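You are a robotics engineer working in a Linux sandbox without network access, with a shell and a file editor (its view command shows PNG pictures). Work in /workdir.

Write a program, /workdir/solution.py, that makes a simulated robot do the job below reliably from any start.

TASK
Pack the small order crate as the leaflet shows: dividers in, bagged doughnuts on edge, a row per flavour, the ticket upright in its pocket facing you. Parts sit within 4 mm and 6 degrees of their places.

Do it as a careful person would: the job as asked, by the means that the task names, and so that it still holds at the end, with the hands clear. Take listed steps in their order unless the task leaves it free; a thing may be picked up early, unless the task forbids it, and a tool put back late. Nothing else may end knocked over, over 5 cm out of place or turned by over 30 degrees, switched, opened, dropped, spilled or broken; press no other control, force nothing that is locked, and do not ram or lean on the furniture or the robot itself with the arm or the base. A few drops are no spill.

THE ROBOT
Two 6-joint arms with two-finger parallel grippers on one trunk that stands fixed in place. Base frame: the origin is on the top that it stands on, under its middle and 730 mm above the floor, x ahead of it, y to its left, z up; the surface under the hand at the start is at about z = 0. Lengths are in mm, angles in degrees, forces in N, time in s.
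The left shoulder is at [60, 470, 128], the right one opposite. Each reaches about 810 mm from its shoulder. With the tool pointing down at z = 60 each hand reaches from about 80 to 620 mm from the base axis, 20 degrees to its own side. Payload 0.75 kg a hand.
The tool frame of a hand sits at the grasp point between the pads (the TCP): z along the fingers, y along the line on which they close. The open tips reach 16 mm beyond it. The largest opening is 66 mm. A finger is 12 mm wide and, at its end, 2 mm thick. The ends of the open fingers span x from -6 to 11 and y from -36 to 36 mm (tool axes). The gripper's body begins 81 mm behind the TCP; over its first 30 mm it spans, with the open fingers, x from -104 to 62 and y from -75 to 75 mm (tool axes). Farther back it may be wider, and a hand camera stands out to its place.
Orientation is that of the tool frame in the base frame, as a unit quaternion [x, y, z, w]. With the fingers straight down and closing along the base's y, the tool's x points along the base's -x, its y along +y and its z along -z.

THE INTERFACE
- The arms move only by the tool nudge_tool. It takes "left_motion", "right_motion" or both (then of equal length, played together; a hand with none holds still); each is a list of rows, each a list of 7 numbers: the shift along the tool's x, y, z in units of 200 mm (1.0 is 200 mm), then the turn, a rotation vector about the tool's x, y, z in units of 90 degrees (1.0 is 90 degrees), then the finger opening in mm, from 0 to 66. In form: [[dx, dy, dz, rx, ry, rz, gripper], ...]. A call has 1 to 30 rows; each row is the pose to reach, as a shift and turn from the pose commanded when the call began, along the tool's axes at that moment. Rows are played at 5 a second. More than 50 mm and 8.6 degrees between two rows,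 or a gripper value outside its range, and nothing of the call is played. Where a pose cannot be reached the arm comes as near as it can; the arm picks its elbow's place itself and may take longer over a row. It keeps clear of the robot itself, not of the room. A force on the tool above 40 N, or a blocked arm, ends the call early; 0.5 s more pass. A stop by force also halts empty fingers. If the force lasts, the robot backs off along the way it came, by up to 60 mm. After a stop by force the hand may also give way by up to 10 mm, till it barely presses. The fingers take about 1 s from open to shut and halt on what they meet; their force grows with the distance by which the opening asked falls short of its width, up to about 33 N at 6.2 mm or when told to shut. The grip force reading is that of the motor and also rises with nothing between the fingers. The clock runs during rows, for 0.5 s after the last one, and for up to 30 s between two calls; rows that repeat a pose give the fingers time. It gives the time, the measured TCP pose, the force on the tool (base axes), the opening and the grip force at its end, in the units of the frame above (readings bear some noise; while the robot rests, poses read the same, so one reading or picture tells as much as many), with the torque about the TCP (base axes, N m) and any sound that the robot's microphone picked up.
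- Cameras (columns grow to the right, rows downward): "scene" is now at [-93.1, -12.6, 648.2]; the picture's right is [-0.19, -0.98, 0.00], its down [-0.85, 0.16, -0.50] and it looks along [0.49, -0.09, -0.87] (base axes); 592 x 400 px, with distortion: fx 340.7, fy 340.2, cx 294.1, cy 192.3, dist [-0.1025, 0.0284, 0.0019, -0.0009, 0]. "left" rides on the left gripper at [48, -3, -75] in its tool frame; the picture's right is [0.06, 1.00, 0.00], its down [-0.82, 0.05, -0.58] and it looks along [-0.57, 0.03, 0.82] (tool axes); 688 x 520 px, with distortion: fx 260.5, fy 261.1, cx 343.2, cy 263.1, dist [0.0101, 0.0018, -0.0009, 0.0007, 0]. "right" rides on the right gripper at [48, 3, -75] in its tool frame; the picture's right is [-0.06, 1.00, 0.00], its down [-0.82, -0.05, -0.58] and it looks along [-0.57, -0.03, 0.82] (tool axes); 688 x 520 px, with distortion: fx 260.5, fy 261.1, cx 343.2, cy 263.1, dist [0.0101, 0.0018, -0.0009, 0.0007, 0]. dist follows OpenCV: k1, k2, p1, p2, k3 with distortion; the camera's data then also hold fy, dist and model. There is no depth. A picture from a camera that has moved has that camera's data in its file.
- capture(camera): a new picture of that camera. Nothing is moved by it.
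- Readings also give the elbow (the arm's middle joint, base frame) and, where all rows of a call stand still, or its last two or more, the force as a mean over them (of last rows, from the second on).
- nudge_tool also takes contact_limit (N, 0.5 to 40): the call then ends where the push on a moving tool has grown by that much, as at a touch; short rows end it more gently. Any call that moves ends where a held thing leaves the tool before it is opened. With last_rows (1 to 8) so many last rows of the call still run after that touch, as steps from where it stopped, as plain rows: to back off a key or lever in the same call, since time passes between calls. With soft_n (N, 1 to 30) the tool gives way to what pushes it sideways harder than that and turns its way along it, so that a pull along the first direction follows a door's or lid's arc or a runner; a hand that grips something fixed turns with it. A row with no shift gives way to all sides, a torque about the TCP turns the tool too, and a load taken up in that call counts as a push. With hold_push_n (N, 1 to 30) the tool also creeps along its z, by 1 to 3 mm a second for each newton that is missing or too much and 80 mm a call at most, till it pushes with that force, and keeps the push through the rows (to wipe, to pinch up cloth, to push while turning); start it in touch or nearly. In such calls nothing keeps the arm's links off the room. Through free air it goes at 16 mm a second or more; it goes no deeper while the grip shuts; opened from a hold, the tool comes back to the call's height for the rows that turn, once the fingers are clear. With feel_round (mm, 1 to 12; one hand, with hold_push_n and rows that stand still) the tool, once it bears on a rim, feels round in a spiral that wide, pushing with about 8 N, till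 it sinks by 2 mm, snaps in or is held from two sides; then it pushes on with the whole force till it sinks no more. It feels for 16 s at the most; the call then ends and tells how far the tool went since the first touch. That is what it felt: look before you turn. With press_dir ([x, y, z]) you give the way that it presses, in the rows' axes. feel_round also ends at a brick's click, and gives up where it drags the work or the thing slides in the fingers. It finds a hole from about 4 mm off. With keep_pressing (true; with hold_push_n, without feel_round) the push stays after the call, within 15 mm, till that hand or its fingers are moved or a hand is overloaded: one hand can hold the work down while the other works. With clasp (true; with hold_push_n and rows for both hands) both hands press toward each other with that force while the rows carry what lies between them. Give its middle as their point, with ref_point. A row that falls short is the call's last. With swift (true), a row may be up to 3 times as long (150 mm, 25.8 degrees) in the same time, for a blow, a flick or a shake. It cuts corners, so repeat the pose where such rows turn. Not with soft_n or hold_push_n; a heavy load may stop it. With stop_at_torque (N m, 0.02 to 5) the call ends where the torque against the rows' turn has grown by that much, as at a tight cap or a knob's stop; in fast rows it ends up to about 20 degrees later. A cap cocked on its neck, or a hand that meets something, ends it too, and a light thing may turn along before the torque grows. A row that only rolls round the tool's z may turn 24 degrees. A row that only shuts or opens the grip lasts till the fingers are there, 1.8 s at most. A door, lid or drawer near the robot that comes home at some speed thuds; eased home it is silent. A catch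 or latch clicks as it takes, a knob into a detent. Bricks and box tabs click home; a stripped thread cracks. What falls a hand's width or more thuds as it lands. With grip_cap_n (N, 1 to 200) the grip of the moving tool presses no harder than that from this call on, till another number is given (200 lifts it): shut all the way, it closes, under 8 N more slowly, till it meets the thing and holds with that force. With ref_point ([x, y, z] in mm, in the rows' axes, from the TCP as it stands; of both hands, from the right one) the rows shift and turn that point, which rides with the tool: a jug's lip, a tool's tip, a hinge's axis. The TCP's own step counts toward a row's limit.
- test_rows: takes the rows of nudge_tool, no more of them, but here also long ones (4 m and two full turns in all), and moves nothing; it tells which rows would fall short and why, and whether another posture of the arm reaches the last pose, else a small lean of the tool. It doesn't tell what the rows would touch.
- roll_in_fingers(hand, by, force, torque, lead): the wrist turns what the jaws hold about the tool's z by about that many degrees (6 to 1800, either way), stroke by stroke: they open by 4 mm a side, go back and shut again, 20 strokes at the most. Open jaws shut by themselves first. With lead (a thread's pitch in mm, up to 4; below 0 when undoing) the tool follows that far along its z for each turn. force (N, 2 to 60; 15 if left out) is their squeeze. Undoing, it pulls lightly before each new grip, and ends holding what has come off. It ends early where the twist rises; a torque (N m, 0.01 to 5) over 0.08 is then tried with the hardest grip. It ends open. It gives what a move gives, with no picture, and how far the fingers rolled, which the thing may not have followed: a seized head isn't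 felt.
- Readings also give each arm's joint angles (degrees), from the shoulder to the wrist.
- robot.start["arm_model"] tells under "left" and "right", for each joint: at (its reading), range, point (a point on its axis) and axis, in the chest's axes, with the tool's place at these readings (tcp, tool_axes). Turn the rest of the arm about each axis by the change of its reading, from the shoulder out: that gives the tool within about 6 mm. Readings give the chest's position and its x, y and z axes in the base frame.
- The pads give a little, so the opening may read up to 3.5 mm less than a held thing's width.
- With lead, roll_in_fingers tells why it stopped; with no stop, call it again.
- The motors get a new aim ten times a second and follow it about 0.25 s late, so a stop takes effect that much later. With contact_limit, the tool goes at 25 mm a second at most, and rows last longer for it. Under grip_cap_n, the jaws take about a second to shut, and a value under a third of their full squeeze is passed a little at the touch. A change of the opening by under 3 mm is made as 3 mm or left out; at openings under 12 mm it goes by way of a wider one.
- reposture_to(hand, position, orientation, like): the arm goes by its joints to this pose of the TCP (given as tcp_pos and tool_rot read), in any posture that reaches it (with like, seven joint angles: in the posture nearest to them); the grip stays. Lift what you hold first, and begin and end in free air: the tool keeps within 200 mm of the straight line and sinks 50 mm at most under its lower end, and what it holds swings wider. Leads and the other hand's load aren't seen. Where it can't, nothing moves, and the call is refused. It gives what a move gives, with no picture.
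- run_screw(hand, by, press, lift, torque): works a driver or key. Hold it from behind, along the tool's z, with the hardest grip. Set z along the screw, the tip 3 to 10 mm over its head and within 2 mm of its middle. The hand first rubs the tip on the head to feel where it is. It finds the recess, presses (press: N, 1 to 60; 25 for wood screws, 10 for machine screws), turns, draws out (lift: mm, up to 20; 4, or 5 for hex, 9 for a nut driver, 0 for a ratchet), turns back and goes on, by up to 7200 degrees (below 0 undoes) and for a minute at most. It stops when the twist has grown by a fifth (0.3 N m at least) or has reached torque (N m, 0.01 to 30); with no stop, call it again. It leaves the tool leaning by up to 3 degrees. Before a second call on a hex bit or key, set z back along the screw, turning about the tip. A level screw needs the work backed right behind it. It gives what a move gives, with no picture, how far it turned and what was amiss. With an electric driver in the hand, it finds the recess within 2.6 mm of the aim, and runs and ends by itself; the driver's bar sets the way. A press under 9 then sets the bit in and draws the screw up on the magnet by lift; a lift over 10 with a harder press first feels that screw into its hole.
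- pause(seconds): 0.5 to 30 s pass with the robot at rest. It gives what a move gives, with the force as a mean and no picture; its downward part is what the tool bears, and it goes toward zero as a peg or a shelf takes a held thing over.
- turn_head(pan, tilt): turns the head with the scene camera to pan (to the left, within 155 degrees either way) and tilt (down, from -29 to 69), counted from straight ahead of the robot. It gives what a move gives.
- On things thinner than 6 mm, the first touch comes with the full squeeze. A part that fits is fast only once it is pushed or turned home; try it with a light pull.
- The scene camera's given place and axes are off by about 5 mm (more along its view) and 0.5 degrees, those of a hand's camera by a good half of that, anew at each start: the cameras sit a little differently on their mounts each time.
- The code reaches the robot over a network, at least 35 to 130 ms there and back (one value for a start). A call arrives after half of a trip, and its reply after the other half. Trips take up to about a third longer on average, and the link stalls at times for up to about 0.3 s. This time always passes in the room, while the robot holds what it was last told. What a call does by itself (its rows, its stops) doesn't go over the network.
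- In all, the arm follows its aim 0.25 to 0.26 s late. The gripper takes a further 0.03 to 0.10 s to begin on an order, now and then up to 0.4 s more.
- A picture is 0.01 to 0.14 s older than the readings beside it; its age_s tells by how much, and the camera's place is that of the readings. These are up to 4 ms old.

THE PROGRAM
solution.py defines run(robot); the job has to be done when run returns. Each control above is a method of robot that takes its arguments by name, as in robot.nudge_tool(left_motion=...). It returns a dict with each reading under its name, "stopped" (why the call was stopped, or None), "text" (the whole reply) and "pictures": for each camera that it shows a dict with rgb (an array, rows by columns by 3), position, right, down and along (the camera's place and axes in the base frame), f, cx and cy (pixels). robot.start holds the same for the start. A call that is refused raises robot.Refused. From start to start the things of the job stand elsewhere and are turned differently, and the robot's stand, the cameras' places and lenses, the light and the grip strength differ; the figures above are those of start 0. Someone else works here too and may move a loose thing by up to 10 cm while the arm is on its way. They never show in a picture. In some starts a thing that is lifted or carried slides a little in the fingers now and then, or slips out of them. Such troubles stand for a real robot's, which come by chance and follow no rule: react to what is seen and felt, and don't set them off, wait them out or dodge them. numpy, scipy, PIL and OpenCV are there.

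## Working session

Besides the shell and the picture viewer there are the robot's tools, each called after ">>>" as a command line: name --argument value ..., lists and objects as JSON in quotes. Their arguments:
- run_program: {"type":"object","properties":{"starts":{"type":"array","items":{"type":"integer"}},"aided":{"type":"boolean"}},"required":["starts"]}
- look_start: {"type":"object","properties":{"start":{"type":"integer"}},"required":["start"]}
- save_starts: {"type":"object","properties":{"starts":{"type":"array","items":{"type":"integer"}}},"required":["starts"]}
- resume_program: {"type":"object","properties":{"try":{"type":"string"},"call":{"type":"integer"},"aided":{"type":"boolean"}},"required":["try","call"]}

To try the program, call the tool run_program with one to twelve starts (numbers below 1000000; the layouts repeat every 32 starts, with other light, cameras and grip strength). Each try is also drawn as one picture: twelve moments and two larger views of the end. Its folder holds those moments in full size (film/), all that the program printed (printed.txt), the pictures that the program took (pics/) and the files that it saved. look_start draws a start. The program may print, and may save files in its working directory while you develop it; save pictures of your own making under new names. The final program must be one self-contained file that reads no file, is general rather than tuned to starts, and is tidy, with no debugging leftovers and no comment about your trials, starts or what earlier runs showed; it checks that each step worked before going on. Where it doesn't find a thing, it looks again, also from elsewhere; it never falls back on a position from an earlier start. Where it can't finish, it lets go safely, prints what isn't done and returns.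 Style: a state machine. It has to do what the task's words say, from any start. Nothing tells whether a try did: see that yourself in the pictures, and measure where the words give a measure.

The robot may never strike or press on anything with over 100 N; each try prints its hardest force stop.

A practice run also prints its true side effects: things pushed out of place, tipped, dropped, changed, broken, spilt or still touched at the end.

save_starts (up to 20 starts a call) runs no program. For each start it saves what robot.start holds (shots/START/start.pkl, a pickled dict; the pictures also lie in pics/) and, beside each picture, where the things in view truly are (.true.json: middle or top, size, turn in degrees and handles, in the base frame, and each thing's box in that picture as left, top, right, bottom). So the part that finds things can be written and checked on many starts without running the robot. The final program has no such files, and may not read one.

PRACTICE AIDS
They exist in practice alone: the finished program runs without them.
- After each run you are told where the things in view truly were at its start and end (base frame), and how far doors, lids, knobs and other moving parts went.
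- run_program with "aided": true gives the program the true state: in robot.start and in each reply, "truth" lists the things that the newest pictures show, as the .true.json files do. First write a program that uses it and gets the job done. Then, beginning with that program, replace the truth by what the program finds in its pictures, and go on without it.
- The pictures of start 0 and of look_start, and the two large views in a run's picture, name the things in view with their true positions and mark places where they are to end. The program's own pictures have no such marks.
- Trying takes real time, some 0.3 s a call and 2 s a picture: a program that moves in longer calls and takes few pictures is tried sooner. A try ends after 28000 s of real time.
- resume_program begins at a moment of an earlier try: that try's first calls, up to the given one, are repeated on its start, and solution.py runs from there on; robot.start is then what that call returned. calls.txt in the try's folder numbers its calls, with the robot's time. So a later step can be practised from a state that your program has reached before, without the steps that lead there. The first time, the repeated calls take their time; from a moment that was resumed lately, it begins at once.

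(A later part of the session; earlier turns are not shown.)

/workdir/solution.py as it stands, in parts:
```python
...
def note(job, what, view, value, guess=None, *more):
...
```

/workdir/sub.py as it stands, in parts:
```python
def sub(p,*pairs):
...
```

```bash
cd /workdir && cat parts/p8_job.py
```

```text
# ---------------------------------------------------------------------------- the job

HOME = np.array([0.0, -20, 95, 0, 75, 0])
TUCKED = np.array([-10.0, 90, 0, 100])
HEAD_TURNS = (((0, 60), (42, 58), (-42, 58)), ((15, 50), (70, 62), (-70, 62), (-15, 68)))
DITHER = ((0, 0), (0, 1.2), (0, -1.2), (1.2, 0), (-1.2, 0), (0, 2.4), (0, -2.4))
PATIENCE = 8        # troubles in a row before the job is given up
MOST_PLANS = 70
MOST_SEATINGS = 3   # of one place


class Job:
    """The states of the job. Each is a method that returns the name of the next."""

    def __init__(self, robot):
        self.robot = robot
        self.balances = {camera: Balance() for camera in ("scene", *SIDES)}
        first = {side: View(side, robot.start["pictures"][side], self.balances[side]) for side in SIDES}
        self.calibration = Calibration({side: inv(reading_of(robot.start, side)) @ first[side].stated for side in SIDES})
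        self.arms = {side: Arm(robot, side, self.calibration) for side in SIDES}
        self.views, self.clutter, self.calibrated = [], None, False
        self.crate = Part(KINDS["crate"], None)
        self.parts, self.trays, self.holders = [], [], {}
        self.packed, self.seatings = [], Counter()
        self.plan, self.grip, self.held_shape, self.seat = NO_PLAN, None, None, None
        self.plans = self.troubles = self.misses = 0

    # ------------------------------------------------------------------ what is known

    @property
    def arm(self):
        return self.arms[self.plan.side]

    @property
    def load(self):
        return NO_LOAD if self.grip is None else load_of(self.plan.part.kind, self.grip)

    def bodies(self, without=None):
        loose = [(part.kind.body, part.pose) for part in [self.crate] + self.parts if part is not without and part.pose is not None]
        packed = [(place.kind.body, self.crate.pose @ place.pose) for place in self.packed]
        return loose + packed + [(TRAY, tray) for tray in self.trays] + list(self.holders.values())

    def planner(self, without=None):
        if without is None and self.grip is not None:
            without = self.plan.part
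        return Planner(self.calibration, Room(self.clutter, self.bodies(without)))

    def open_places(self):
        """The empty places of the first step of the leaflet that has any."""
        steps = ([place for place in step if place not in self.packed] for step in STEPS)
        return next((places for places in steps if places), [])

    def wanted(self, name):
        return sum(place.kind.name == name for place in PLACES if place not in self.packed)

    def holding(self):
        kind = self.plan.part.kind
        return kind.width / 2 - 0.7 < self.arm.width < kind.width + 6

    def distrust_hold(self, cost):
        self.plan.part.failed.append((self.plan.side, self.plan.hold, cost))

    # ------------------------------------------------------------------ seeing

    def look(self, camera):
        picture = self.robot.capture(camera=camera)["pictures"][camera]
        return self.calibration.correct(View(camera, picture, self.balances[camera]))

    def see_fingers(self, view, opening):
        """Learns from the fingers how the camera sits on the hand."""
        expected = self.calibration.expect(lambda: inv(self.calibration.mount(view.camera)), spread(0.1, 0.1, 0.1, 0.02, 0.02, 0.02))
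        found = fit(view, finger_shape(opening), *expected[:2])
        note(self, "fingers", view, found)
        if found.share > 0.4:
            self.calibration.learn(expected, found)

    def see_crate(self, view, least, rounds=3):
        """Learns from the crate; gives its pose as this view has it, or None if it does not show."""
        def model():
            return inv(self.calibration.camera(view)) @ self.calibration.crate()

        lever = carry(inv(model()))
        expected = self.calibration.expect(model, lever @ Calibration.UNMODELLED @ lever.T)
        found = fit(view, crate_shape, *expected[:2], crate_outline, rounds)
        note(self, "crate", view, found, expected[0])
        if found.share < least:
            return None
        self.calibration.learn(expected, found)
        self.crate.pose = self.calibration.crate()
        return self.calibration.correct(view).pose @ found.pose

    def follow_crate(self, view, least=0.38):
        """The pose of the crate, which may have been nudged, in a view of a hand."""
        for sigma, sigma_yaw, rounds, share in ((1.5, 0.6, 3, 0.55), (8, 4, 9, least)):
            self.calibration.loosen_crate(sigma, sigma_yaw)
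            crate = self.see_crate(view, share, rounds)
            if crate is not None:
                return crate
        raise Trouble("the crate is not where it was")

    def follow_part(self, part, sigma, sigma_yaw):
        """Corrects, with the working hand's camera, the pose of a loose part."""
        view = self.look(self.plan.side)
        if part is self.crate:
            self.follow_crate(view, 0.33)
            return
        found = recognise(view, part.kind.loose_look, part.pose, on_table(sigma, sigma_yaw), 3)
        note(self, "part", view, found, part.pose)
        if found.score < 0.15:
            raise Trouble(f"the {part.kind.name} is not where it was")
        part.pose = found.pose

    def follow_grip(self, view):
        """Corrects how the part sits in the fingers, where it may have slid or swung."""
        kind, mount = self.plan.part.kind, self.calibration.mount(view.camera)
        guess, pinch = inv(self.grip @ mount), self.grip @ frame(PINCH)

        def fitted(swung, along, down, swing):
            doubt = carry(pinch) @ spread(along, 0.2, down, 0.3, swing, 0.3) @ carry(pinch).T
            return fit(view, self.held_shape, guess @ pinch @ turn(1, swung) @ inv(pinch), doubt, rounds=3)

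        still = fitted(0, 0.7, 0.7, 0.4)
        slid = max((fitted(swung, 4, 6, 7) for swung in ((0,) if still.share > 0.2 else (0, -20, 20))), key=lambda f: f.score)
        moved_by = norm(apply(inv(guess) @ slid.pose, kind.body) - kind.body, axis=1).mean()
        found = slid if slid.score > still.score + 5 and moved_by > 1.7 + kind.width / 40 else still
        note(self, "held", view, found, guess, still, slid)
        if found.share > 0.2:
            self.grip = inv(mount @ found.pose)

    def has_entered(self, depth):
        """Whether both ends of the held part are so far inside their place; one may have caught on the rim and swung."""
        place, kind = self.plan.place, self.plan.part.kind
        if kind.name not in FLAVOURS:
            self.follow_grip(self.look(self.plan.side))
        feet = apply(place.pose @ inv(self.seat) @ self.arm.tool @ inv(self.grip), kind.body[kind.body[:, 2] < 0])
        note(self, "feet", None, feet[::2, 2] - place.mouth)
        return feet[:, 2].max() < place.mouth - depth

    def verify(self, views, places, slack):
        """Counts a part as loose again if it does not sit in its place, going by the view that shows it best."""
        crates = [self.follow_crate(view) for view in views]
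        for place in places:
            seats = [crate @ place.pose for crate in crates]
            fits = [recognise(view, place.kind.packed_look, seat, on_table(3, 4), 3) for view, seat in zip(views, seats)]
            best = np.argmax([found.score for found in fits])
            miss = between(seats[best], fits[best].pose)
            note(self, "check", views[best], fits[best], seats[best], place)
            if fits[best].score < 0.08:
                self.packed.remove(place)
                raise Trouble(f"{place.name} is not in its place")
            if (norm(miss[:2]) > slack or abs(miss[5]) > 5) and self.seatings[place] < MOST_SEATINGS:
                self.packed.remove(place)
                self.parts.append(Part(place.kind, fits[best].pose))

    def look_around(self, thoroughly):
        """Takes new views of the table: with the head, and if need be with the hands too."""
        self.views = []
        for pan, tilt in HEAD_TURNS[0] + HEAD_TURNS[1] * thoroughly:
            self.robot.turn_head(pan=pan, tilt=tilt)
            self.views.append(self.look("scene"))
        if self.clutter is None:
            self.clutter = clutter_of(self.views, [])
        for side, waist, roll in product(SIDES * thoroughly, (0, 45, 90), (0, 160)):
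            joints = np.r_[waist * -np.sign(SHOULDERS[side][1]), TUCKED, roll]
            if self.grip is None and self.planner().strain(side, joints) < 3:
                self.go(side, joints)
                self.views.append(self.look(side))

    def spot_crate(self):
        """Finds the crate anew in the views."""
        before = self.crate.pose
        for view in self.views:
            pose = find_crate(view)
            if pose is not None:
                flipped = before is not None and abs(wrap(yaw_of(pose) - yaw_of(before))) > 90
                self.calibration.set_crate(pose @ turn(2, 180 * flipped), 12, 1.5)
                if self.see_crate(view, 0.25) is not None:
                    return
        raise Trouble("the crate is not in sight")

    def spot(self, count, apart, avoid, finder, *arguments):
        """The poses, `apart` from each other and from those to `avoid`, of what a finder finds in the views.

        The head's views come first; those of the hands only make up the count.
        """
        poses = []
        for from_head in (True, False):
            if from_head or len(poses) < count:
                fits = [found for view in self.views if (view.camera == "scene") == from_head for found in finder(view, *arguments)]
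                poses += [found.pose for found in distinct(fits, apart) if all(gap(found.pose, other) > apart for other in poses + avoid)]
        return poses

    def map_table(self):
        """Finds the loose things in the views, and how high the rest may be."""
        self.views = [self.calibration.correct(view) for view in self.views]
        before, self.parts = self.parts, []
        packed = [self.crate.pose @ place.pose for place in self.packed]
        self.trays = self.spot(0, 160, [], find_trays, self.crate.pose)
        for flavour in FLAVOURS:
            for pose in self.spot(self.wanted(flavour), 35, packed, find_doughnuts, flavour):
                raised = covers(self.crate.kind.body, self.crate.pose, pose) or any(covers(TRAY, tray, pose) for tray in self.trays)
                self.parts.append(Part(KINDS[flavour], upright(pose, 36 + TRAY[0, 2] * raised)))
        count = self.wanted("divider")
        for pose in self.spot(1, 100, [self.crate.pose], find_dividers, count)[:1] if count else []:
            self.parts += [Part(KINDS["divider"], pose @ shift(y=offset)) for offset in divider_offsets(count)]
            if count == 2:
                self.holders["divider"] = DIVIDER_HOLDER, pose
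        others = packed + [part.pose for part in self.parts] + [pose for name, (_, pose) in self.holders.items() if name != "ticket"]
        for pose in self.spot(1, 42, others, find_tickets)[:1] if self.wanted("ticket") else []:
            self.parts.append(Part(KINDS["ticket"], pose @ turn(2, 180 * (yaw_of(pose) > 0))))
            self.holders["ticket"] = TICKET_BLOCK, pose
        for part in self.parts:
            part.failed = [way for old in before if old.kind is part.kind and gap(old.pose, part.pose) < 18 for way in old.failed]
        self.clutter = clutter_of(self.views, self.bodies())
        note(self, "map", None, None)

    # ------------------------------------------------------------------ moving

    def go(self, side, joints):
        """Moves an arm through the open, once the other is out of its way."""
        for arm, end in [(other, HOME) for other in self.arms.values() if other.side != side] + [(self.arms[side], joints)]:
            if abs(arm.goal - end).max() > 0.5:
                arm.travel(self.planner().route(arm.side, arm.goal, end, self.load if arm.side == self.plan.side else NO_LOAD))

    def go_to(self, side, tool):
        self.go(side, self.calibration.joints(side, tool))

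    def above(self, tool, rise):
        high = self.planner().above(self.plan.side, tool, rise, self.load)[1]
        if high is None:
            raise Trouble("the place is out of reach")
        return high

    def withdraw(self, rise):
        """Goes straight up from between things, then on to the height for carrying."""
        start = self.calibration.tool(self.plan.side, self.arm.goal)
        self.arm.glide(shift(z=35) @ start, 5, free=False)
        self.arm.glide(self.above(start, rise), 12)

    def view_crate(self, side, tilt=0, roll=0):
        """Takes a view in which a hand's camera has the whole crate before it."""
        middle = apply(self.crate.pose, 40 * Z)
        way, planner = middle - SHOULDERS[side], self.planner()
        base = frame(middle) @ turn(2, np.arctan2(way[1], way[0]) / RAD) @ turn(0, tilt)
        poses = [(lean, base @ turn(1, -lean) @ DOWN @ turn(2, roll) @ shift(25, 0, -190)) for lean in range(-10, 65, 5)]
        self.go_to(side, min(poses, key=lambda pair: (pair[0] / 30) ** 2 + planner.strain_at(side, pair[1]))[1])
        return self.look(side)

    def nearest_first(self):
        return sorted(SIDES, key=lambda side: gap(frame(SHOULDERS[side]), self.crate.pose))

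    # ------------------------------------------------------------------ the states

    def start(self):
        for arm in self.arms.values():
            arm.travel([np.r_[arm.goal[0], TUCKED, arm.goal[5]], HOME])
        return "survey"

    def survey(self):
        if self.clutter is not None:
            self.go(SIDES[0], HOME)
        self.look_around(thoroughly=self.troubles > 1)
        self.spot_crate()
        if not self.calibrated:
            self.clutter = clutter_of(self.views, self.bodies())
            return "calibrate"
        if self.grip is None:
            self.map_table()
        return "choose"

    def calibrate(self):
        """Each hand looks at its fingers and, from three sides, at the crate."""
        pocket = 0
        for side in self.nearest_first():
            sightings = 0
            for tilt, roll, opening in ((0, 0, 66), (14, 50, 41), (-14, -50, 54), (10, -25, 66), (-10, 25, 48)):
                if sightings < 3:
                    self.arms[side].opening = opening
                    view = self.view_crate(side, tilt, roll)
                    self.see_fingers(view, self.arms[side].width)
                    self.views.append(view)
                    crate = self.see_crate(view, 0.55, 9)
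                    if crate is not None:
                        sightings += 1
                        pocket += sum(sign * shown(view, "blue", crate, (0, sign * 101, 71), (30, 1.5, 1)) for sign in (1, -1))
            if sightings < 2:
                raise Trouble(f"the {side} camera does not make out the crate")
        note(self, "pocket", None, pocket)
        self.calibration.state[Calibration.CRATE][2] += 180 * (pocket < 0)
        self.crate.pose, self.calibrated = self.calibration.crate(), True
        self.map_table()
        return "choose"

    def choose(self):
        places = self.open_places()
        self.plans += 1
        if not places:
            return "inspect"
        if self.plans > MOST_PLANS:
            return "give_up"
        if self.grip is not None:
            return self.choose_for_held(places)
        if not self.packed and abs(wrap(yaw_of(self.crate.pose) - POCKET_FAR)) > 15:
            tickets = [part for part in self.parts if part.kind.name == "ticket"]
            plan = self.planner(self.crate).turning(self.crate, tickets)
        else:
            parts = [part for part in self.parts if part.kind is places[0].kind]
            if not parts:
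                raise Trouble(f"no {places[0].kind.name} is in sight")
            plan = self.planner().next_move(parts, places, self.crate.pose)
        note(self, "plan", None, plan)
        if plan.cost > HOPELESS:
            raise Trouble("no arm can make the next move")
        self.plan, self.misses = plan, 0
        return "approach"

    def choose_for_held(self, places):
        """Packs what is in the hand if it can; else it goes back to where it stood."""
        planner, held = self.planner(), self.plan._replace(cost=0, hold=self.plan.hold._replace(tool=self.grip))
        plan = cheapest(planner.packing([held], place, self.crate.pose) for place in places if place.kind is held.part.kind)
        if plan.cost < HOPELESS and held.hold.square and self.misses < len(DITHER):
            self.plan = plan._replace(hold=self.plan.hold)
            return "align"
        self.distrust_hold(4)
        self.plan = self.plan._replace(goal=held.part.pose, place=None)
        return "set_down"

    def approach(self):
        """Looks at the part from above; plans anew if it is not as it was thought to be."""
        part, hold = self.plan.part, self.plan.hold
        before = part.pose
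        self.arm.opening = part.kind.opening
        self.go_to(self.plan.side, self.above(part.pose @ hold.tool @ shift(z=-50), rise_of(part.kind, part.pose) - 40))
        self.follow_part(part, 7, 10)
        if gap(before, part.pose) > 20 or abs(between(before, part.pose)[5]) > 12:
            return "choose"
        if not self.arm.allows([shift(z=height) @ part.pose @ hold.tool for height in (50, 25, -2)]):
            self.distrust_hold(HOPELESS)
            return "choose"
        return "grasp"

    def grasp(self):
        part, hold, arm = self.plan.part, self.plan.hold, self.arm
        tips = apply(part.pose @ hold.tool, [(PINCH[0], side * (part.kind.opening / 2 + 6), -4) for side in (-1, 1)])
        if self.planner(part).room.clearance(np.c_[tips, (6, 6)]) < 6:
            arm.opening = min(part.kind.opening, part.kind.width + 8)
        arm.glide(shift(z=25) @ part.pose @ hold.tool @ shift(z=-25), 12)
        self.follow_part(part, 2, 3)
        self.distrust_hold(4)
        arm.settle(shift(z=30 + 10 * (part is self.crate)) @ part.pose @ hold.tool)
        if not arm.lower(part.pose @ hold.tool, 3):
            raise Trouble(f"the fingers landed on the {part.kind.name}")
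        arm.rest()
        arm.grip(0, part.kind.force)
        note(self, "grasp", None, arm.width)
        if not self.holding():
            raise Trouble(f"the fingers missed the {part.kind.name}")
        part.failed.pop()
        self.grip = hold.tool @ moved(between(part.pose @ hold.tool, arm.tool) * ([1, 0, 1, 0, 1, 0] if hold.square else 1))
        self.held_shape = part.kind.held_shape
        if part.kind.name in FLAVOURS:
            view = self.look(arm.side)
            note(self, "reference", view, None, inv(self.grip @ self.calibration.mount(arm.side)))
            self.held_shape = tailored(view, self.held_shape, inv(self.grip @ self.calibration.mount(arm.side)))
        self.withdraw(rise_of(part.kind, part.pose))
        return "align" if self.plan.place else "set_down"

    def set_down(self):
        part, goal, arm = self.plan.part, self.plan.goal, self.arm
        self.go_to(arm.side, self.above(goal @ self.grip, rise_of(part.kind, goal)))
        if part is not self.crate and self.plan.hold.square:
            self.follow_grip(self.look(arm.side))
        note(self, "carried", None, None)
        arm.glide(shift(z=25) @ goal @ self.grip, 10)
        arm.lower(shift(z=-1) @ goal @ self.grip, 4)
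        arm.rest()
        part.pose = upright(arm.tool @ inv(self.grip), goal[2, 3])
        arm.grip(part.kind.opening)
        self.grip = None
        self.withdraw(rise_of(part.kind, goal))
        if part is self.crate:
            self.calibration.set_crate(part.pose, 5, 3)
            self.follow_crate(self.view_crate(arm.side))
        return "choose"

    def align(self):
        """Brings the part over its place, and sees how the two lie to each other."""
        place, arm, kind = self.plan.place, self.arm, self.plan.part.kind
        seat = min((place.pose @ side for side in kind.turns), key=lambda pose: abs(between(self.plan.goal, self.crate.pose @ pose)[5]))
        aside, over = (shift(z=rise_of(kind, seat)) @ self.crate.pose @ step @ seat @ self.grip for step in (place.aside, SAME))
        self.go_to(arm.side, aside if self.planner().strain_at(arm.side, aside, self.load) < 5 else over)
        view = self.look(arm.side)
        self.seat = self.follow_crate(view) @ seat
        self.follow_grip(view)
        if not self.holding():
            raise Trouble(f"the {kind.name} has left the fingers")
        if not arm.allows([self.seat @ shift(z=height) @ self.grip for height in (50, 25, -2)]):
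            self.distrust_hold(HOPELESS)
            self.misses = len(DITHER)
            return "choose"
        return "insert"

    def insert(self):
        place, arm, kind = self.plan.place, self.arm, self.plan.part.kind
        depth = place.mouth - place.pose[2, 3] - kind.body[:, 2].min()
        seat = self.seat @ shift(*DITHER[self.misses])

        def tool(height):
            return seat @ shift(z=height) @ self.grip

        for _ in range(3):
            arm.settle(tool(depth + 7))
            miss = change_of(inv(seat @ shift(z=depth + 7)) @ arm.tool @ inv(self.grip))
            if abs(miss[1]) < 0.7 and abs(miss[0]) < 1.5:
                break
        note(self, "hover", None, miss)
        entered = arm.lower(tool(depth - 12), 5) and self.has_entered(4)
        note(self, "entered", None, entered)
        seated = entered and (arm.lower(tool(0), 1.5) or arm.tool[2, 3] - tool(0)[2, 3] < 4)
        note(self, "seated", None, seated)
        arm.rest()
        if not self.holding():
            raise Trouble(f"the {kind.name} has left the fingers")
        if not seated:
            arm.glide(tool(depth + 20), 5, free=False)
            self.misses += 1
            return "align" if self.misses < len(DITHER) else "choose"
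        arm.grip(max(kind.width + 6, 14))
        self.parts.remove(self.plan.part)
        self.packed.append(place)
        self.seatings[place] += 1
        self.grip = None
        self.withdraw(75)
        return "check"

    def check(self):
        self.verify([self.look(self.plan.side)], [self.plan.place], 3.0)
        self.troubles = 0
        return "choose"

    def inspect(self):
        """Looks the whole crate over once more."""
        side = self.nearest_first()[0]
        self.arms[side].opening = 66
        self.verify([self.view_crate(side, tilt, roll) for tilt, roll in ((10, 35), (-10, -35))], PLACES, 4.0)
        return "choose" if self.open_places() else "finish"

    def recover(self):
        """Frees the working hand from whatever it is among."""
        if self.plan.side:
            arm = self.arm
            arm.rest()
            if self.grip is not None and not self.holding():
                self.grip = None
            if self.grip is None and arm.opening == 0:
                arm.grip(self.plan.part.kind.opening)
            if arm.tool[2, 3] < 150:
                self.withdraw(max(170 - arm.tool[2, 3], 40))
        return "survey" if self.troubles <= PATIENCE else "give_up"

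    def give_up(self):
        """Puts back what is in the hand."""
        if self.grip is not None:
            self.plan = self.plan._replace(goal=self.plan.part.pose, place=None)
            self.set_down()
        return "finish"

    def finish(self):
        if self.clutter is not None:
            self.go(SIDES[0], HOME)
        return "report"

    def report(self):
        missing = [place.name for place in PLACES if place not in self.packed]
        print(f"Not done: {', '.join(missing)}." if missing else "The crate is packed.")


def run(robot):
    job, state = Job(robot), "start"
    while state:
        try:
            state = getattr(job, state)()
        except (Trouble, robot.Refused) as trouble:
            note(job, "TROUBLE", None, f"{state}: {trouble}")
            job.troubles += 1
            state = "recover" if job.troubles <= PATIENCE + 3 else "report"
```

```bash
cd /workdir && cat x_dev.py x_flat_pinch.py sub.py t_n.py t_pics.py dev.py; ls runs; ls runs/026*
```

```text
# ---- development harness: logs against the truth when it is there
import pickle, time, traceback
np.set_printoptions(precision=1, suppress=True, linewidth=200)
LOG = []
class Spy:
    def __init__(s, robot): s._r, s.start, s.Refused, s.n, s.pics, s.truth, s.t = robot, robot.start, robot.Refused, 0, 0, robot.start.get("truth"), 0
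    def __getattr__(s, name):
        def call(**kw):
            r = getattr(s._r, name)(**kw); s.n += 1
            s.truth = r.get("truth", s.truth); s.t = r.get("time_s", s.t)
            odd = {k: v for k, v in r.items() if v and k not in s.start and k not in ("truth", "pictures", "text") and "allow a turn" not in k and "mean force" not in k and "so far" not in k}
            if odd: say("  reply", name, odd)
            LOG.append(("call", s.n, name, {k: v for k, v in kw.items() if "motion" not in k}, {k: v for k, v in r.items() if k not in ("pictures", "text")}))
            return r
        return call
LINES = []
def say(*a): LINES.append(" ".join(str(x) for x in a))
def true_pose(t):
    n = t["name"]
    if "order crate" in n: return standing(*t["centre"][:2], 0, t["yaw"]) @ shift(y=-3.5)
    return standing(*t["centre"], t["yaw"] + 90 * n.endswith("divider"))
def versus(job, name, pose):
    T = [t for t in job.robot.truth or [] if name + " doughnut" in t["name"] or t["name"].endswith(name)]
    if not T: return ""
    t = min(T, key=lambda t: norm(true_pose(t)[:3, 3] - pose[:3, 3])); P = true_pose(t)
    if abs(wrap(yaw_of(P) - yaw_of(pose))) > 90: P = P @ HALF_TURN
    return "true-err %s tilt %s" % (between(P, pose)[[0, 1, 2, 5]], t["tilt"])
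def rel(job, name, pose, crate):
    T = [t for t in job.robot.truth or [] if "order crate" in t["name"]]
    return versus(job, name, true_pose(T[0]) @ (HALF_TURN if abs(wrap(T[0]["yaw"] - yaw_of(crate))) > 90 else SAME) @ inv(crate) @ pose) if T else ""
def note(job, what, view, value, guess=None, *more):
    tag = "[%d] %s" % (job.robot.n, what)
    if view is not None: LOG.append((what, job.robot.n, view.camera, view.pose, view.doubt, value and tuple(value), guess, more[0].kind.name if what == "check" else job.plan.part and job.plan.part.kind.name))
    if what == "fingers": say(tag, "%.2f" % value.share)
    elif what == "crate": say(tag, view.camera, "%.2f" % value.share, between(guess, value.pose))
    elif what == "part": say(tag, "%.2f" % value.share, "score %.2f" % value.score, between(guess, value.pose), versus(job, job.plan.part.kind.name, value.pose))
    elif what == "held": say(tag, "%.2f" % value.share, between(guess, value.pose)[[0, 2, 4]], "slid %+.1f" % (more[1].score - more[0].score), between(guess, more[1].pose)[[0, 2, 4]], rel(job, job.plan.part.kind.name, job.arm.tool @ inv(job.grip), job.crate.pose))
    elif what == "check": say(tag, more[0].name, "%.2f score %.2f" % (value.share, value.score), between(guess, value.pose)[[0, 1, 5]], rel(job, more[0].kind.name, guess, job.crate.pose))
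    elif what == "plan":
        if value.side: T = value.hold.tool; say(tag, value.part.kind.name, value.part.pose[:2, 3], value.side, "lean %.0f" % np.degrees(np.arctan2(-T[2, 0], -T[2, 2])), value.hold.square, "cost %.1f" % value.cost, value.place.name if value.place else value.goal[:2, 3], versus(job, value.part.kind.name, value.part.pose))
    elif what in ("entered", "seated"): say(tag, value, change_of(inv(job.seat) @ job.arm.tool @ inv(job.grip)), "w", job.arm.width)
    elif what == "reference": pass
    elif what == "map": say(tag, "trays", [t[:2, 3] for t in job.trays], *("\n      %s %s %s" % (p.kind.name, p.pose[:2, 3], versus(job, p.kind.name, p.pose)) for p in job.parts))
    elif what == "carried": say(tag, versus(job, job.plan.part.kind.name, job.arm.tool @ inv(job.grip)))
    elif what == "TROUBLE":
        say(tag, value); print(tag, value[:100]); job.total = getattr(job, "total", 0) + 1
        if job.total > 7 or job.troubles > 3: raise SystemError("dev limit")
    else: say(tag, value)
def verdict(truth):
    C = [true_pose(t) for t in truth if "order crate" in t["name"]]
    if not C: return "no crate"
    out = []
    for place in PLACES:
        T = [t for t in truth if place.kind.name + " doughnut" in t["name"] or t["name"].endswith(place.kind.name)]
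        if not T: out.append("-"); continue
        t = min(T, key=lambda t: gap(true_pose(t), C[0] @ place.pose)); d = inv(C[0] @ place.pose) @ true_pose(t)
        out.append("%.1f/%.0f" % (norm(d[:3, 3]), max(abs(wrap(yaw_of(d), 360 if place.kind.name == "ticket" else 180)), t["tilt"])))
    return " ".join(out)
_run = run
def run(robot):
    t0 = time.process_time(); spy = Spy(robot)
    try: _run(spy)
    except Exception: say(traceback.format_exc()[-700:]); print(traceback.format_exc()[-(40 if "dev limit" in traceback.format_exc() else 400):])
    open("notes.txt", "w").write("\n".join(LINES) + "\n"); pickle.dump(LOG, open("log.pkl", "wb"))
    if spy.truth: print(verdict(spy.truth))
    print("cpu %.0f" % (time.process_time() - t0))
def tr(job, name, near):
    return min([t for t in job.robot.truth if name in t["name"]], key=lambda t: norm(np.array(t["centre"][:2]) - near[:2]))
def show(job, tag, name, near):
    t = tr(job, name, near); a = job.arm
    say(tag, "tip", apply(a.tool, TIP), "F", a.reply[a.side + "_ft_force"], t["centre"], t["yaw"], t["tilt"], t["foot_top_z"]); return t
TIP = np.array([10.3, 0, 16.5])
def pusher(C, y, z, lean):   # pushes along C's +y; C is on the table
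    return C @ shift(0, y, z) @ turn(2, -90) @ turn(1, lean) @ DOWN @ frame(-TIP)
def toppler(C, y, z, lean): return C @ shift(0, y, z) @ turn(2, 90) @ turn(1, lean) @ DOWN @ frame(-TIP)
TRIALS = [(8, 0, 2), (8, 0, 4), (5, 0, 3), (12, 0, 3), (8, 9, 0), (16, 0, 3)]
def _run(robot):
    job, st = Job(robot), "start"
    while st != "choose": st = getattr(job, st)()
    D = [p for p in job.parts if p.kind.name in FLAVOURS[:3] and p.pose[2, 3] < 38]
    cands = []
    for p in D:
        pl = job.planner(p); S = signed_distance(pl.room.heights > 0)
        for s in SIDES:
            for h in (SAME, HALF_TURN):
                P = upright(p.pose @ h, 0)
                sp = S[tuple(cells_of(apply(P, [(0, y, 0) for y in (-120, -70, -30, 0)])).T)].min()
                c = sum(pl.strain_at(s, toppler(P, y, z, 0)) for y, z in ((-50, 41), (0, 15), (-50, 100), (48, 66)))
                c += min(sum(pl.strain_at(s, P @ shift(0, y, z) @ turn(0, roll) @ DOWN @ spin) for y, z, roll in ((-85, 35, 28), (-85, 110, 28), (-60, 70, -40))) for spin in (SAME, HALF_TURN))
                cands.append((c - min(sp, 80) / 10, p, s, P))
    c, p, s, P = min(cands, key=lambda c: c[0])
    name = p.kind.name; arm = job.arms[s]
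    job.plan = Plan(0, s, p, p.kind.holds[0], None, None); arm.opening = 36
    job.go_to(s, toppler(P, 0, 140, 0)); job.follow_part(p, 7, 10)
    t = show(job, "before " + name, name, P[:3, 3]); off = (p.pose[:3, 3] - t["centre"]) * [1, 1, 0]; say("offset", off, c, P[:3, 1])
    job.parts.remove(p)
    def now(t): return frame(np.array(t["centre"]) * [1, 1, 0] + off, P[:3, :3]) @ turn(2, wrap(t["yaw"] - yaw_of(P), 90))
    TIPA = np.array([7.6, 33, 16.5])
    def rel(tag):
        t = tr(job, name, arm.tool[:3, 3]); K = now(t)
        say(tag, "A", apply(inv(C) @ arm.tool, TIPA * [1, sg, 1]), "F", C[:3, :3].T @ arm.reply[arm.side + "_ft_force"], "w", arm.width, "moved", apply(inv(C), K[:3, 3])[:2], t["centre"][2], t["yaw"], t["tilt"]); return t
    for roll, r0, fwd, zb, cap in ((28, 19, 18, 2, 8), (24, 21, 14, 2, 8), (28, 25, 5, 1, 8), (20, 20, 20, 3, 8)):
        C = now(t); arm.opening = 16
        if t["foot_top_z"][1] > 60:
            arm.glide(shift(z=30) @ arm.tool, 8); job.go_to(s, toppler(C, 35, 120, 0))
            for y, z in ((35, 66), (-12, 66), (-12, 110)): arm.glide(toppler(C, y, z, 0), 4)
            job.look(s); t = show(job, "knocked", name, C[:3, 3]); C = now(t)
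        say("TRIAL", roll, r0, fwd, zb, cap)
        def at(y, z, sg, roll=roll): return C @ shift(0, y, z) @ turn(0, roll) @ DOWN @ turn(2, 90 - 90 * sg) @ frame(-TIPA * [1, sg, 1])
        sg = min((1, -1), key=lambda sg: job.planner().strain_at(s, at(r0, 41, sg)) + job.planner().strain_at(s, at(r0, 41, sg, -40)))
        arm.opening = 66
        job.go_to(s, at(r0, 110, sg)); job.look(s)
        arm.settle(at(r0, 48, sg)); arm.glide(at(r0, 38, sg), 2, free=False); t = rel("press")
        ze = zb + 66 * np.sin(roll * RAD)
        arm.glide(at(r0 + fwd / 2, (38 + ze) / 2, sg), 2, free=False); t = rel("half")
        arm.glide(at(r0 + fwd, ze, sg), 2, free=False); t = rel("in")
        arm.grip(0, cap); t = rel("shut"); job.look(s)
        arm.glide(shift(z=30) @ arm.tool, 4, free=False); t = rel("lifted"); job.look(s)
        if arm.width > 35:
            K = frame(np.array(t["centre"]) + off, C[:3, :3]); G = inv(K) @ arm.tool; a = 180 - t["tilt"] if t["tilt"] > 90 else t["tilt"]
            job.go_to(s, K @ turn(0, -a) @ G); t = rel("turned"); job.look(s)
            arm.lower(shift(z=36 - t["centre"][2] - 1) @ arm.tool, 2); arm.rest(); t = rel("down")
            arm.grip(66); t = rel("open")
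            arm.glide(arm.tool @ shift(z=-60), 4); t = rel("back")
        arm.glide(shift(z=50) @ arm.tool, 8); t = rel("after")
def sub(p,*pairs):
    import glob
    p=glob.glob('/workdir/parts/'+p+'*')[0] if len(p)==2 else p
    s=open(p).read()
    for a,b in pairs:
        assert a in s,(p,a)
        s=s.replace(a,b)
    open(p,'w').write(s)
from dev import *
import sys
class Run:
    def __init__(s,run):
        s.dir=glob.glob(f'runs/{run}*')[0];s.L=pickle.load(open(s.dir+'/log.pkl','rb'))
        fs=[f for f in sorted(glob.glob(s.dir+'/pics/*.png')) if not os.path.basename(f).startswith('000')]
        caps=[(l[1],l[3]['camera']) for l in s.L if l[0]=='call' and l[2]=='capture']
        s.files={};k=0
        for n,c in caps:
            while k<len(fs) and c not in os.path.basename(fs[k]): k+=1
            if k<len(fs): s.files[n]=(c,fs[k]);k+=1
        s.bal={}
    def view(s,n):
        c,f=s.files[n]
        if c not in s.bal:
            s.bal[c]=Balance()
            for cc,ff in [x for x in s.files.values() if x[0]==c][:8]: s.bal[c].correct(pic(ff)['rgb'])
        v=View(c,pic(f),s.bal[c])
        for l in s.L:
            if l[0]!='call' and l[1]==n: v.pose,v.doubt=l[3],l[4]
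        return v
    def notes(s,n=None,what=None): return [l for l in s.L if l[0]!='call' and (n is None or l[1]==n) and (what is None or l[0]==what)]
    def overlay(s,n,sc=1):
        v=s.view(n);im=canvas(v,sc)
        for l in s.notes(n):
            if not l[5]: continue
            P=l[5][0]
            if l[0]=='crate': dots(im,v,crate_shape,P,sc,(255,0,255))
            elif l[0]=='held': dots(im,v,KINDS[l[7]].held_shape,P,sc,(0,255,255))
            elif l[0] in('part','check'): dots(im,v,(KINDS[l[7]].loose_look if l[0]=='part' else KINDS[l[7]].packed_look).shape,inv(v.pose)@P,sc,(255,0,0))
        cv2.putText(im,str(n),(5,20),0,.7,(0,255,255),2)
        return im
    def truth(s,n): 
        T=None
        for l in s.L:
            if l[0]=='call' and l[1]<=n: T=l[4].get('truth',T)
        return T
    def reply(s,n): return [l for l in s.L if l[0]=='call' and l[1]==n][0][4]
def true_pose(t):
    n = t["name"]
    if "order crate" in n: return standing(*t["centre"][:2], 0, t["yaw"]) @ shift(y=-3.5)
    return standing(*t["centre"], t["yaw"] + 90 * n.endswith("divider"))
if __name__=='__main__':
    R=Run(sys.argv[1]);sc=float(os.environ.get('SC',1))
    grid([R.overlay(int(n),sc) for n in sys.argv[2:]],int(os.environ.get('C',2)))
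from t_n import *
R=Run(sys.argv[1]);print(sorted(R.files))
sc=float(os.environ.get('SC',1))
if sys.argv[2:]: grid([R.overlay(int(n),sc) for n in sys.argv[2:]],int(os.environ.get('C',2)))
import build,json,glob,pickle,time,os
open('/workdir/_all.py','w').write(build.source())
from _all import *
from zoom import crop,grid
np.set_printoptions(precision=2,suppress=True,linewidth=200)
def pic(f):
    d=json.load(open(f.replace('.png','.json')));d['rgb']=cv2.imread(f)[...,::-1].copy();return d
def canvas(v,sc=1):
    return cv2.resize(np.clip(v.rgb[...,::-1]*1.3,0,255).astype(np.uint8),None,fx=sc,fy=sc,interpolation=cv2.INTER_CUBIC if sc>1 else cv2.INTER_AREA)
def dots(im,v,shape,M,sc=1,col=(0,0,255),r=1):
    for e in shape(inv(M)[:3,3]):
        P=apply(M,e.points);uv=v.pixels(P);ok=(P[:,2]>15)&(v.sample(e.cover,uv,1)<.5)
        for u in (uv[ok]+.5)*sc-.5: cv2.circle(im,tuple(np.round(u*16).astype(int)),int(r*12),col,-1,cv2.LINE_AA,4)
    return im
002_start8
004_start2
005_start2
006_start14
007_start2
008_start17
008_start25
008_start7
009_start12
009_start8
010_start8
011_start2
012_start0
012_start2
012_start3
012_start6
013_start0
013_start1
013_start3
014_start3
015_start0
015_start1
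015_start6
016_start10
016_start12
016_start18
016_start9
017_start2
018_start2
019_start2
020_start2
021_start2
022_start2
023_start2
024_start2
025_start2
026_start10
026_start11
026_start13
026_start15
026_start4
026_start5
runs/026_start10:
calls.txt
film
film.png
log.pkl
notes.txt
pics
printed.txt
solution.py

runs/026_start11:
calls.txt
film
film.png
log.pkl
notes.txt
pics
printed.txt
solution.py

runs/026_start13:
calls.txt
film
film.png
log.pkl
notes.txt
pics
printed.txt
solution.py

runs/026_start15:
calls.txt
film
film.png
log.pkl
notes.txt
pics
printed.txt
solution.py

runs/026_start4:
calls.txt
film
film.png
log.pkl
notes.txt
pics
printed.txt
solution.py

runs/026_start5:
calls.txt
film
film.png
log.pkl
notes.txt
pics
printed.txt
solution.py
```

```bash
cd /workdir && cat > build.py <<'EOF'
import glob,sys,re
def source(skip=()):
    return ''.join(open(f).read() for f in sorted(glob.glob('/workdir/parts/p*.py')) if not any(k in f for k in skip))
if __name__=='__main__':
    s=source()
    if sys.argv[1:]:
        s=s.replace('            print(f"Trouble in the state {state}: {trouble}.")\n','')
        s+=''.join(open(f).read() for f in sys.argv[1:])
    else: s=re.sub(r'(?m)^ +note\(.*\n','',s)
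    open('/workdir/solution.py','w').write(s.rstrip()+'\n')
EOF
python - <<'EOF'
from sub import sub
sub('p8',('''            note(job, "TROUBLE", None, f"{state}: {trouble}")
''','''            note(job, "TROUBLE", None, f"{state}: {trouble}")
            print(f"Trouble in the state {state}: {trouble}.")
'''))
EOF
python build.py && python -c "import solution" && grep -c "note(" solution.py
```

```text
0
```

>>> run_program --starts '[48,51]'

```text
start 48: the program ran to its end; ended at 847 s after 419 calls; force stops 1, the hardest at 40 N; side effects: none; picture: runs/027_start48/film.png
truly, at the start (base frame, mm): small order crate middle [336.0, -32.0, 37.0], turned -88.0 degrees; sealed strawberry doughnut middle [492.0, 238.0, 36.0], turned -97.0 degrees; sealed strawberry doughnut middle [143.0, 17.0, 36.0], turned 69.0 degrees; sealed strawberry doughnut middle [141.0, -164.0, 36.0], turned 161.0 degrees; sealed chocolate doughnut middle [475.0, 340.0, 36.0], turned -56.0 degrees; sealed chocolate doughnut middle [385.0, 185.0, 40.0], turned -90.0 degrees; sealed chocolate doughnut middle [222.0, -465.0, 36.0], turned 105.0 degrees; sealed pineapple doughnut middle [175.0, 244.0, 36.0], turned 126.0 degrees; sealed pineapple doughnut middle [177.0, -86.0, 36.0], turned 3.0 degrees; sealed pineapple doughnut middle [157.0, -254.0, 36.0], turned 7.0 degrees; crate divider middle [425.0, -417.0, 46.0], turned -88.0 degrees; crate divider middle [427.0, -457.0, 46.0], turned -88.0 degrees; order ticket middle [309.0, 406.0, 39.0], turned -102.0 degrees; sealed blueberry doughnut middle [328.0, 185.0, 40.0], turned -90.0 degrees; sealed blueberry doughnut middle [385.0, -309.0, 40.0], turned -90.0 degrees; ribbed steel tray middle [328.0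, -267.0, 8.0], turned -90.0 degrees
truly, at the end (base frame, mm): small order crate middle [338.0, -29.0, 37.0], turned -88.0 degrees; sealed strawberry doughnut middle [389.0, 54.0, 40.0], turned 92.0 degrees; sealed strawberry doughnut middle [331.0, 54.0, 40.0], turned -88.0 degrees; sealed strawberry doughnut middle [274.0, 52.0, 40.0], turned -88.0 degrees; sealed chocolate doughnut middle [276.0, -31.0, 40.0], turned -88.0 degrees; sealed chocolate doughnut middle [334.0, -30.0, 40.0], turned 91.0 degrees; sealed chocolate doughnut middle [391.0, -27.0, 40.0], turned 92.0 degrees; sealed pineapple doughnut middle [279.0, -115.0, 40.0], turned 92.0 degrees; sealed pineapple doughnut middle [395.0, -110.0, 40.0], turned -88.0 degrees; sealed pineapple doughnut middle [338.0, -111.0, 40.0], turned -88.0 degrees; crate divider middle [336.0, -71.0, 42.0], turned -88.0 degrees; crate divider middle [332.0, 12.0, 42.0], turned -88.0 degrees; order ticket middle [433.0, -26.0, 79.0], turned -88.0 degrees; divider holder middle [426.0, -437.0, 13.0], turned -88.0 degrees; sealed blueberry doughnut middle [385.0, -309.0, 40.0], turned -90.0 degrees; ribbed steel tray middle [328.0, -267.0, 8.0], turned -90.0 degrees
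Trouble in the state grasp: the right arm was stopped (stopped: stopped in row 4 (right hand): the force on the tool passed its limit at 40 N (the readings are from after the stop); the commanded pose is now the measured one).
The crate is packed.

start 51: the program ran to its end; ended at 1487 s after 592 calls; force stops 0; side effects: none; picture: runs/027_start51/film.png
truly, at the start (base frame, mm): small order crate middle [332.0, -70.0, 37.0], turned -90.0 degrees; sealed strawberry doughnut middle [81.0, 227.0, 36.0], turned -79.0 degrees; sealed strawberry doughnut middle [385.0, 219.0, 40.0], turned -90.0 degrees; sealed strawberry doughnut middle [328.0, -275.0, 40.0], turned -90.0 degrees; sealed chocolate doughnut middle [148.0, 10.0, 36.0], turned -96.0 degrees; sealed chocolate doughnut middle [461.0, 113.0, 36.0], turned -70.0 degrees; sealed chocolate doughnut middle [103.0, -172.0, 36.0], turned -148.0 degrees; sealed pineapple doughnut middle [539.0, 214.0, 36.0], turned 165.0 degrees; sealed pineapple doughnut middle [317.0, -565.0, 36.0], turned -34.0 degrees; sealed pineapple doughnut middle [464.0, -250.0, 36.0], turned -20.0 degrees; crate divider middle [322.0, -444.0, 46.0], turned -89.0 degrees; crate divider middle [323.0, -484.0, 46.0], turned -89.0 degrees; order ticket middle [297.0, 360.0, 39.0], turned -124.0 degrees; sealed blueberry doughnut middle [328.0, 135.0, 40.0], turned -90.0 degrees; ribbed steel tray middle [328.0, 177.0, 8.0], turned -90.0 degrees; ribbed steel tray middle [328.0, -317.0, 8.0], turned -90.0 degrees
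truly, at the end (base frame, mm): small order crate middle [331.0, -63.0, 37.0], turned -91.0 degrees; sealed strawberry doughnut middle [328.0, 19.0, 40.0], turned 89.0 degrees; sealed strawberry doughnut middle [386.0, 18.0, 40.0], turned 89.0 degrees; sealed strawberry doughnut middle [272.0, 22.0, 40.0], turned -92.0 degrees; sealed chocolate doughnut middle [384.0, -66.0, 40.0], turned 88.0 degrees; sealed chocolate doughnut middle [271.0, -62.0, 90.0], turned -91.0 degrees; sealed chocolate doughnut middle [327.0, -65.0, 40.0], turned 88.0 degrees; sealed pineapple doughnut middle [539.0, 214.0, 36.0], turned 165.0 degrees; sealed pineapple doughnut middle [317.0, -565.0, 36.0], turned -34.0 degrees; sealed pineapple doughnut middle [464.0, -250.0, 36.0], turned -20.0 degrees; crate divider middle [328.0, -21.0, 42.0], turned 89.0 degrees; crate divider middle [327.0, -105.0, 42.0], turned 89.0 degrees; order ticket middle [297.0, 360.0, 39.0], turned -124.0 degrees; piston middle [448.0, 500.0, 62.0], turned -90.0 degrees; sealed blueberry doughnut middle [385.0, -359.0, 40.0], turned -90.0 degrees; pump barrel middle [448.0, 580.0, 38.0], turned -90.0 degrees
Trouble in the state check: the near chocolate doughnut is not in its place.
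Trouble in the state choose: no chocolate is in sight.
Trouble in the state choose: no chocolate is in sight.
Trouble in the state choose: no chocolate is in sight.
Trouble in the state choose: no chocolate is in sight.
Trouble in the state choose: no chocolate is in sight.
Trouble in the state choose: no chocolate is in sight.
Trouble in the state choose: no chocolate is in sight.
Trouble in the state choose: no chocolate is in sight.
Not done: the near chocolate doughnut, the near pineapple doughnut, the middle pineapple doughnut, the far pineapple doughnut, the ticket.
```

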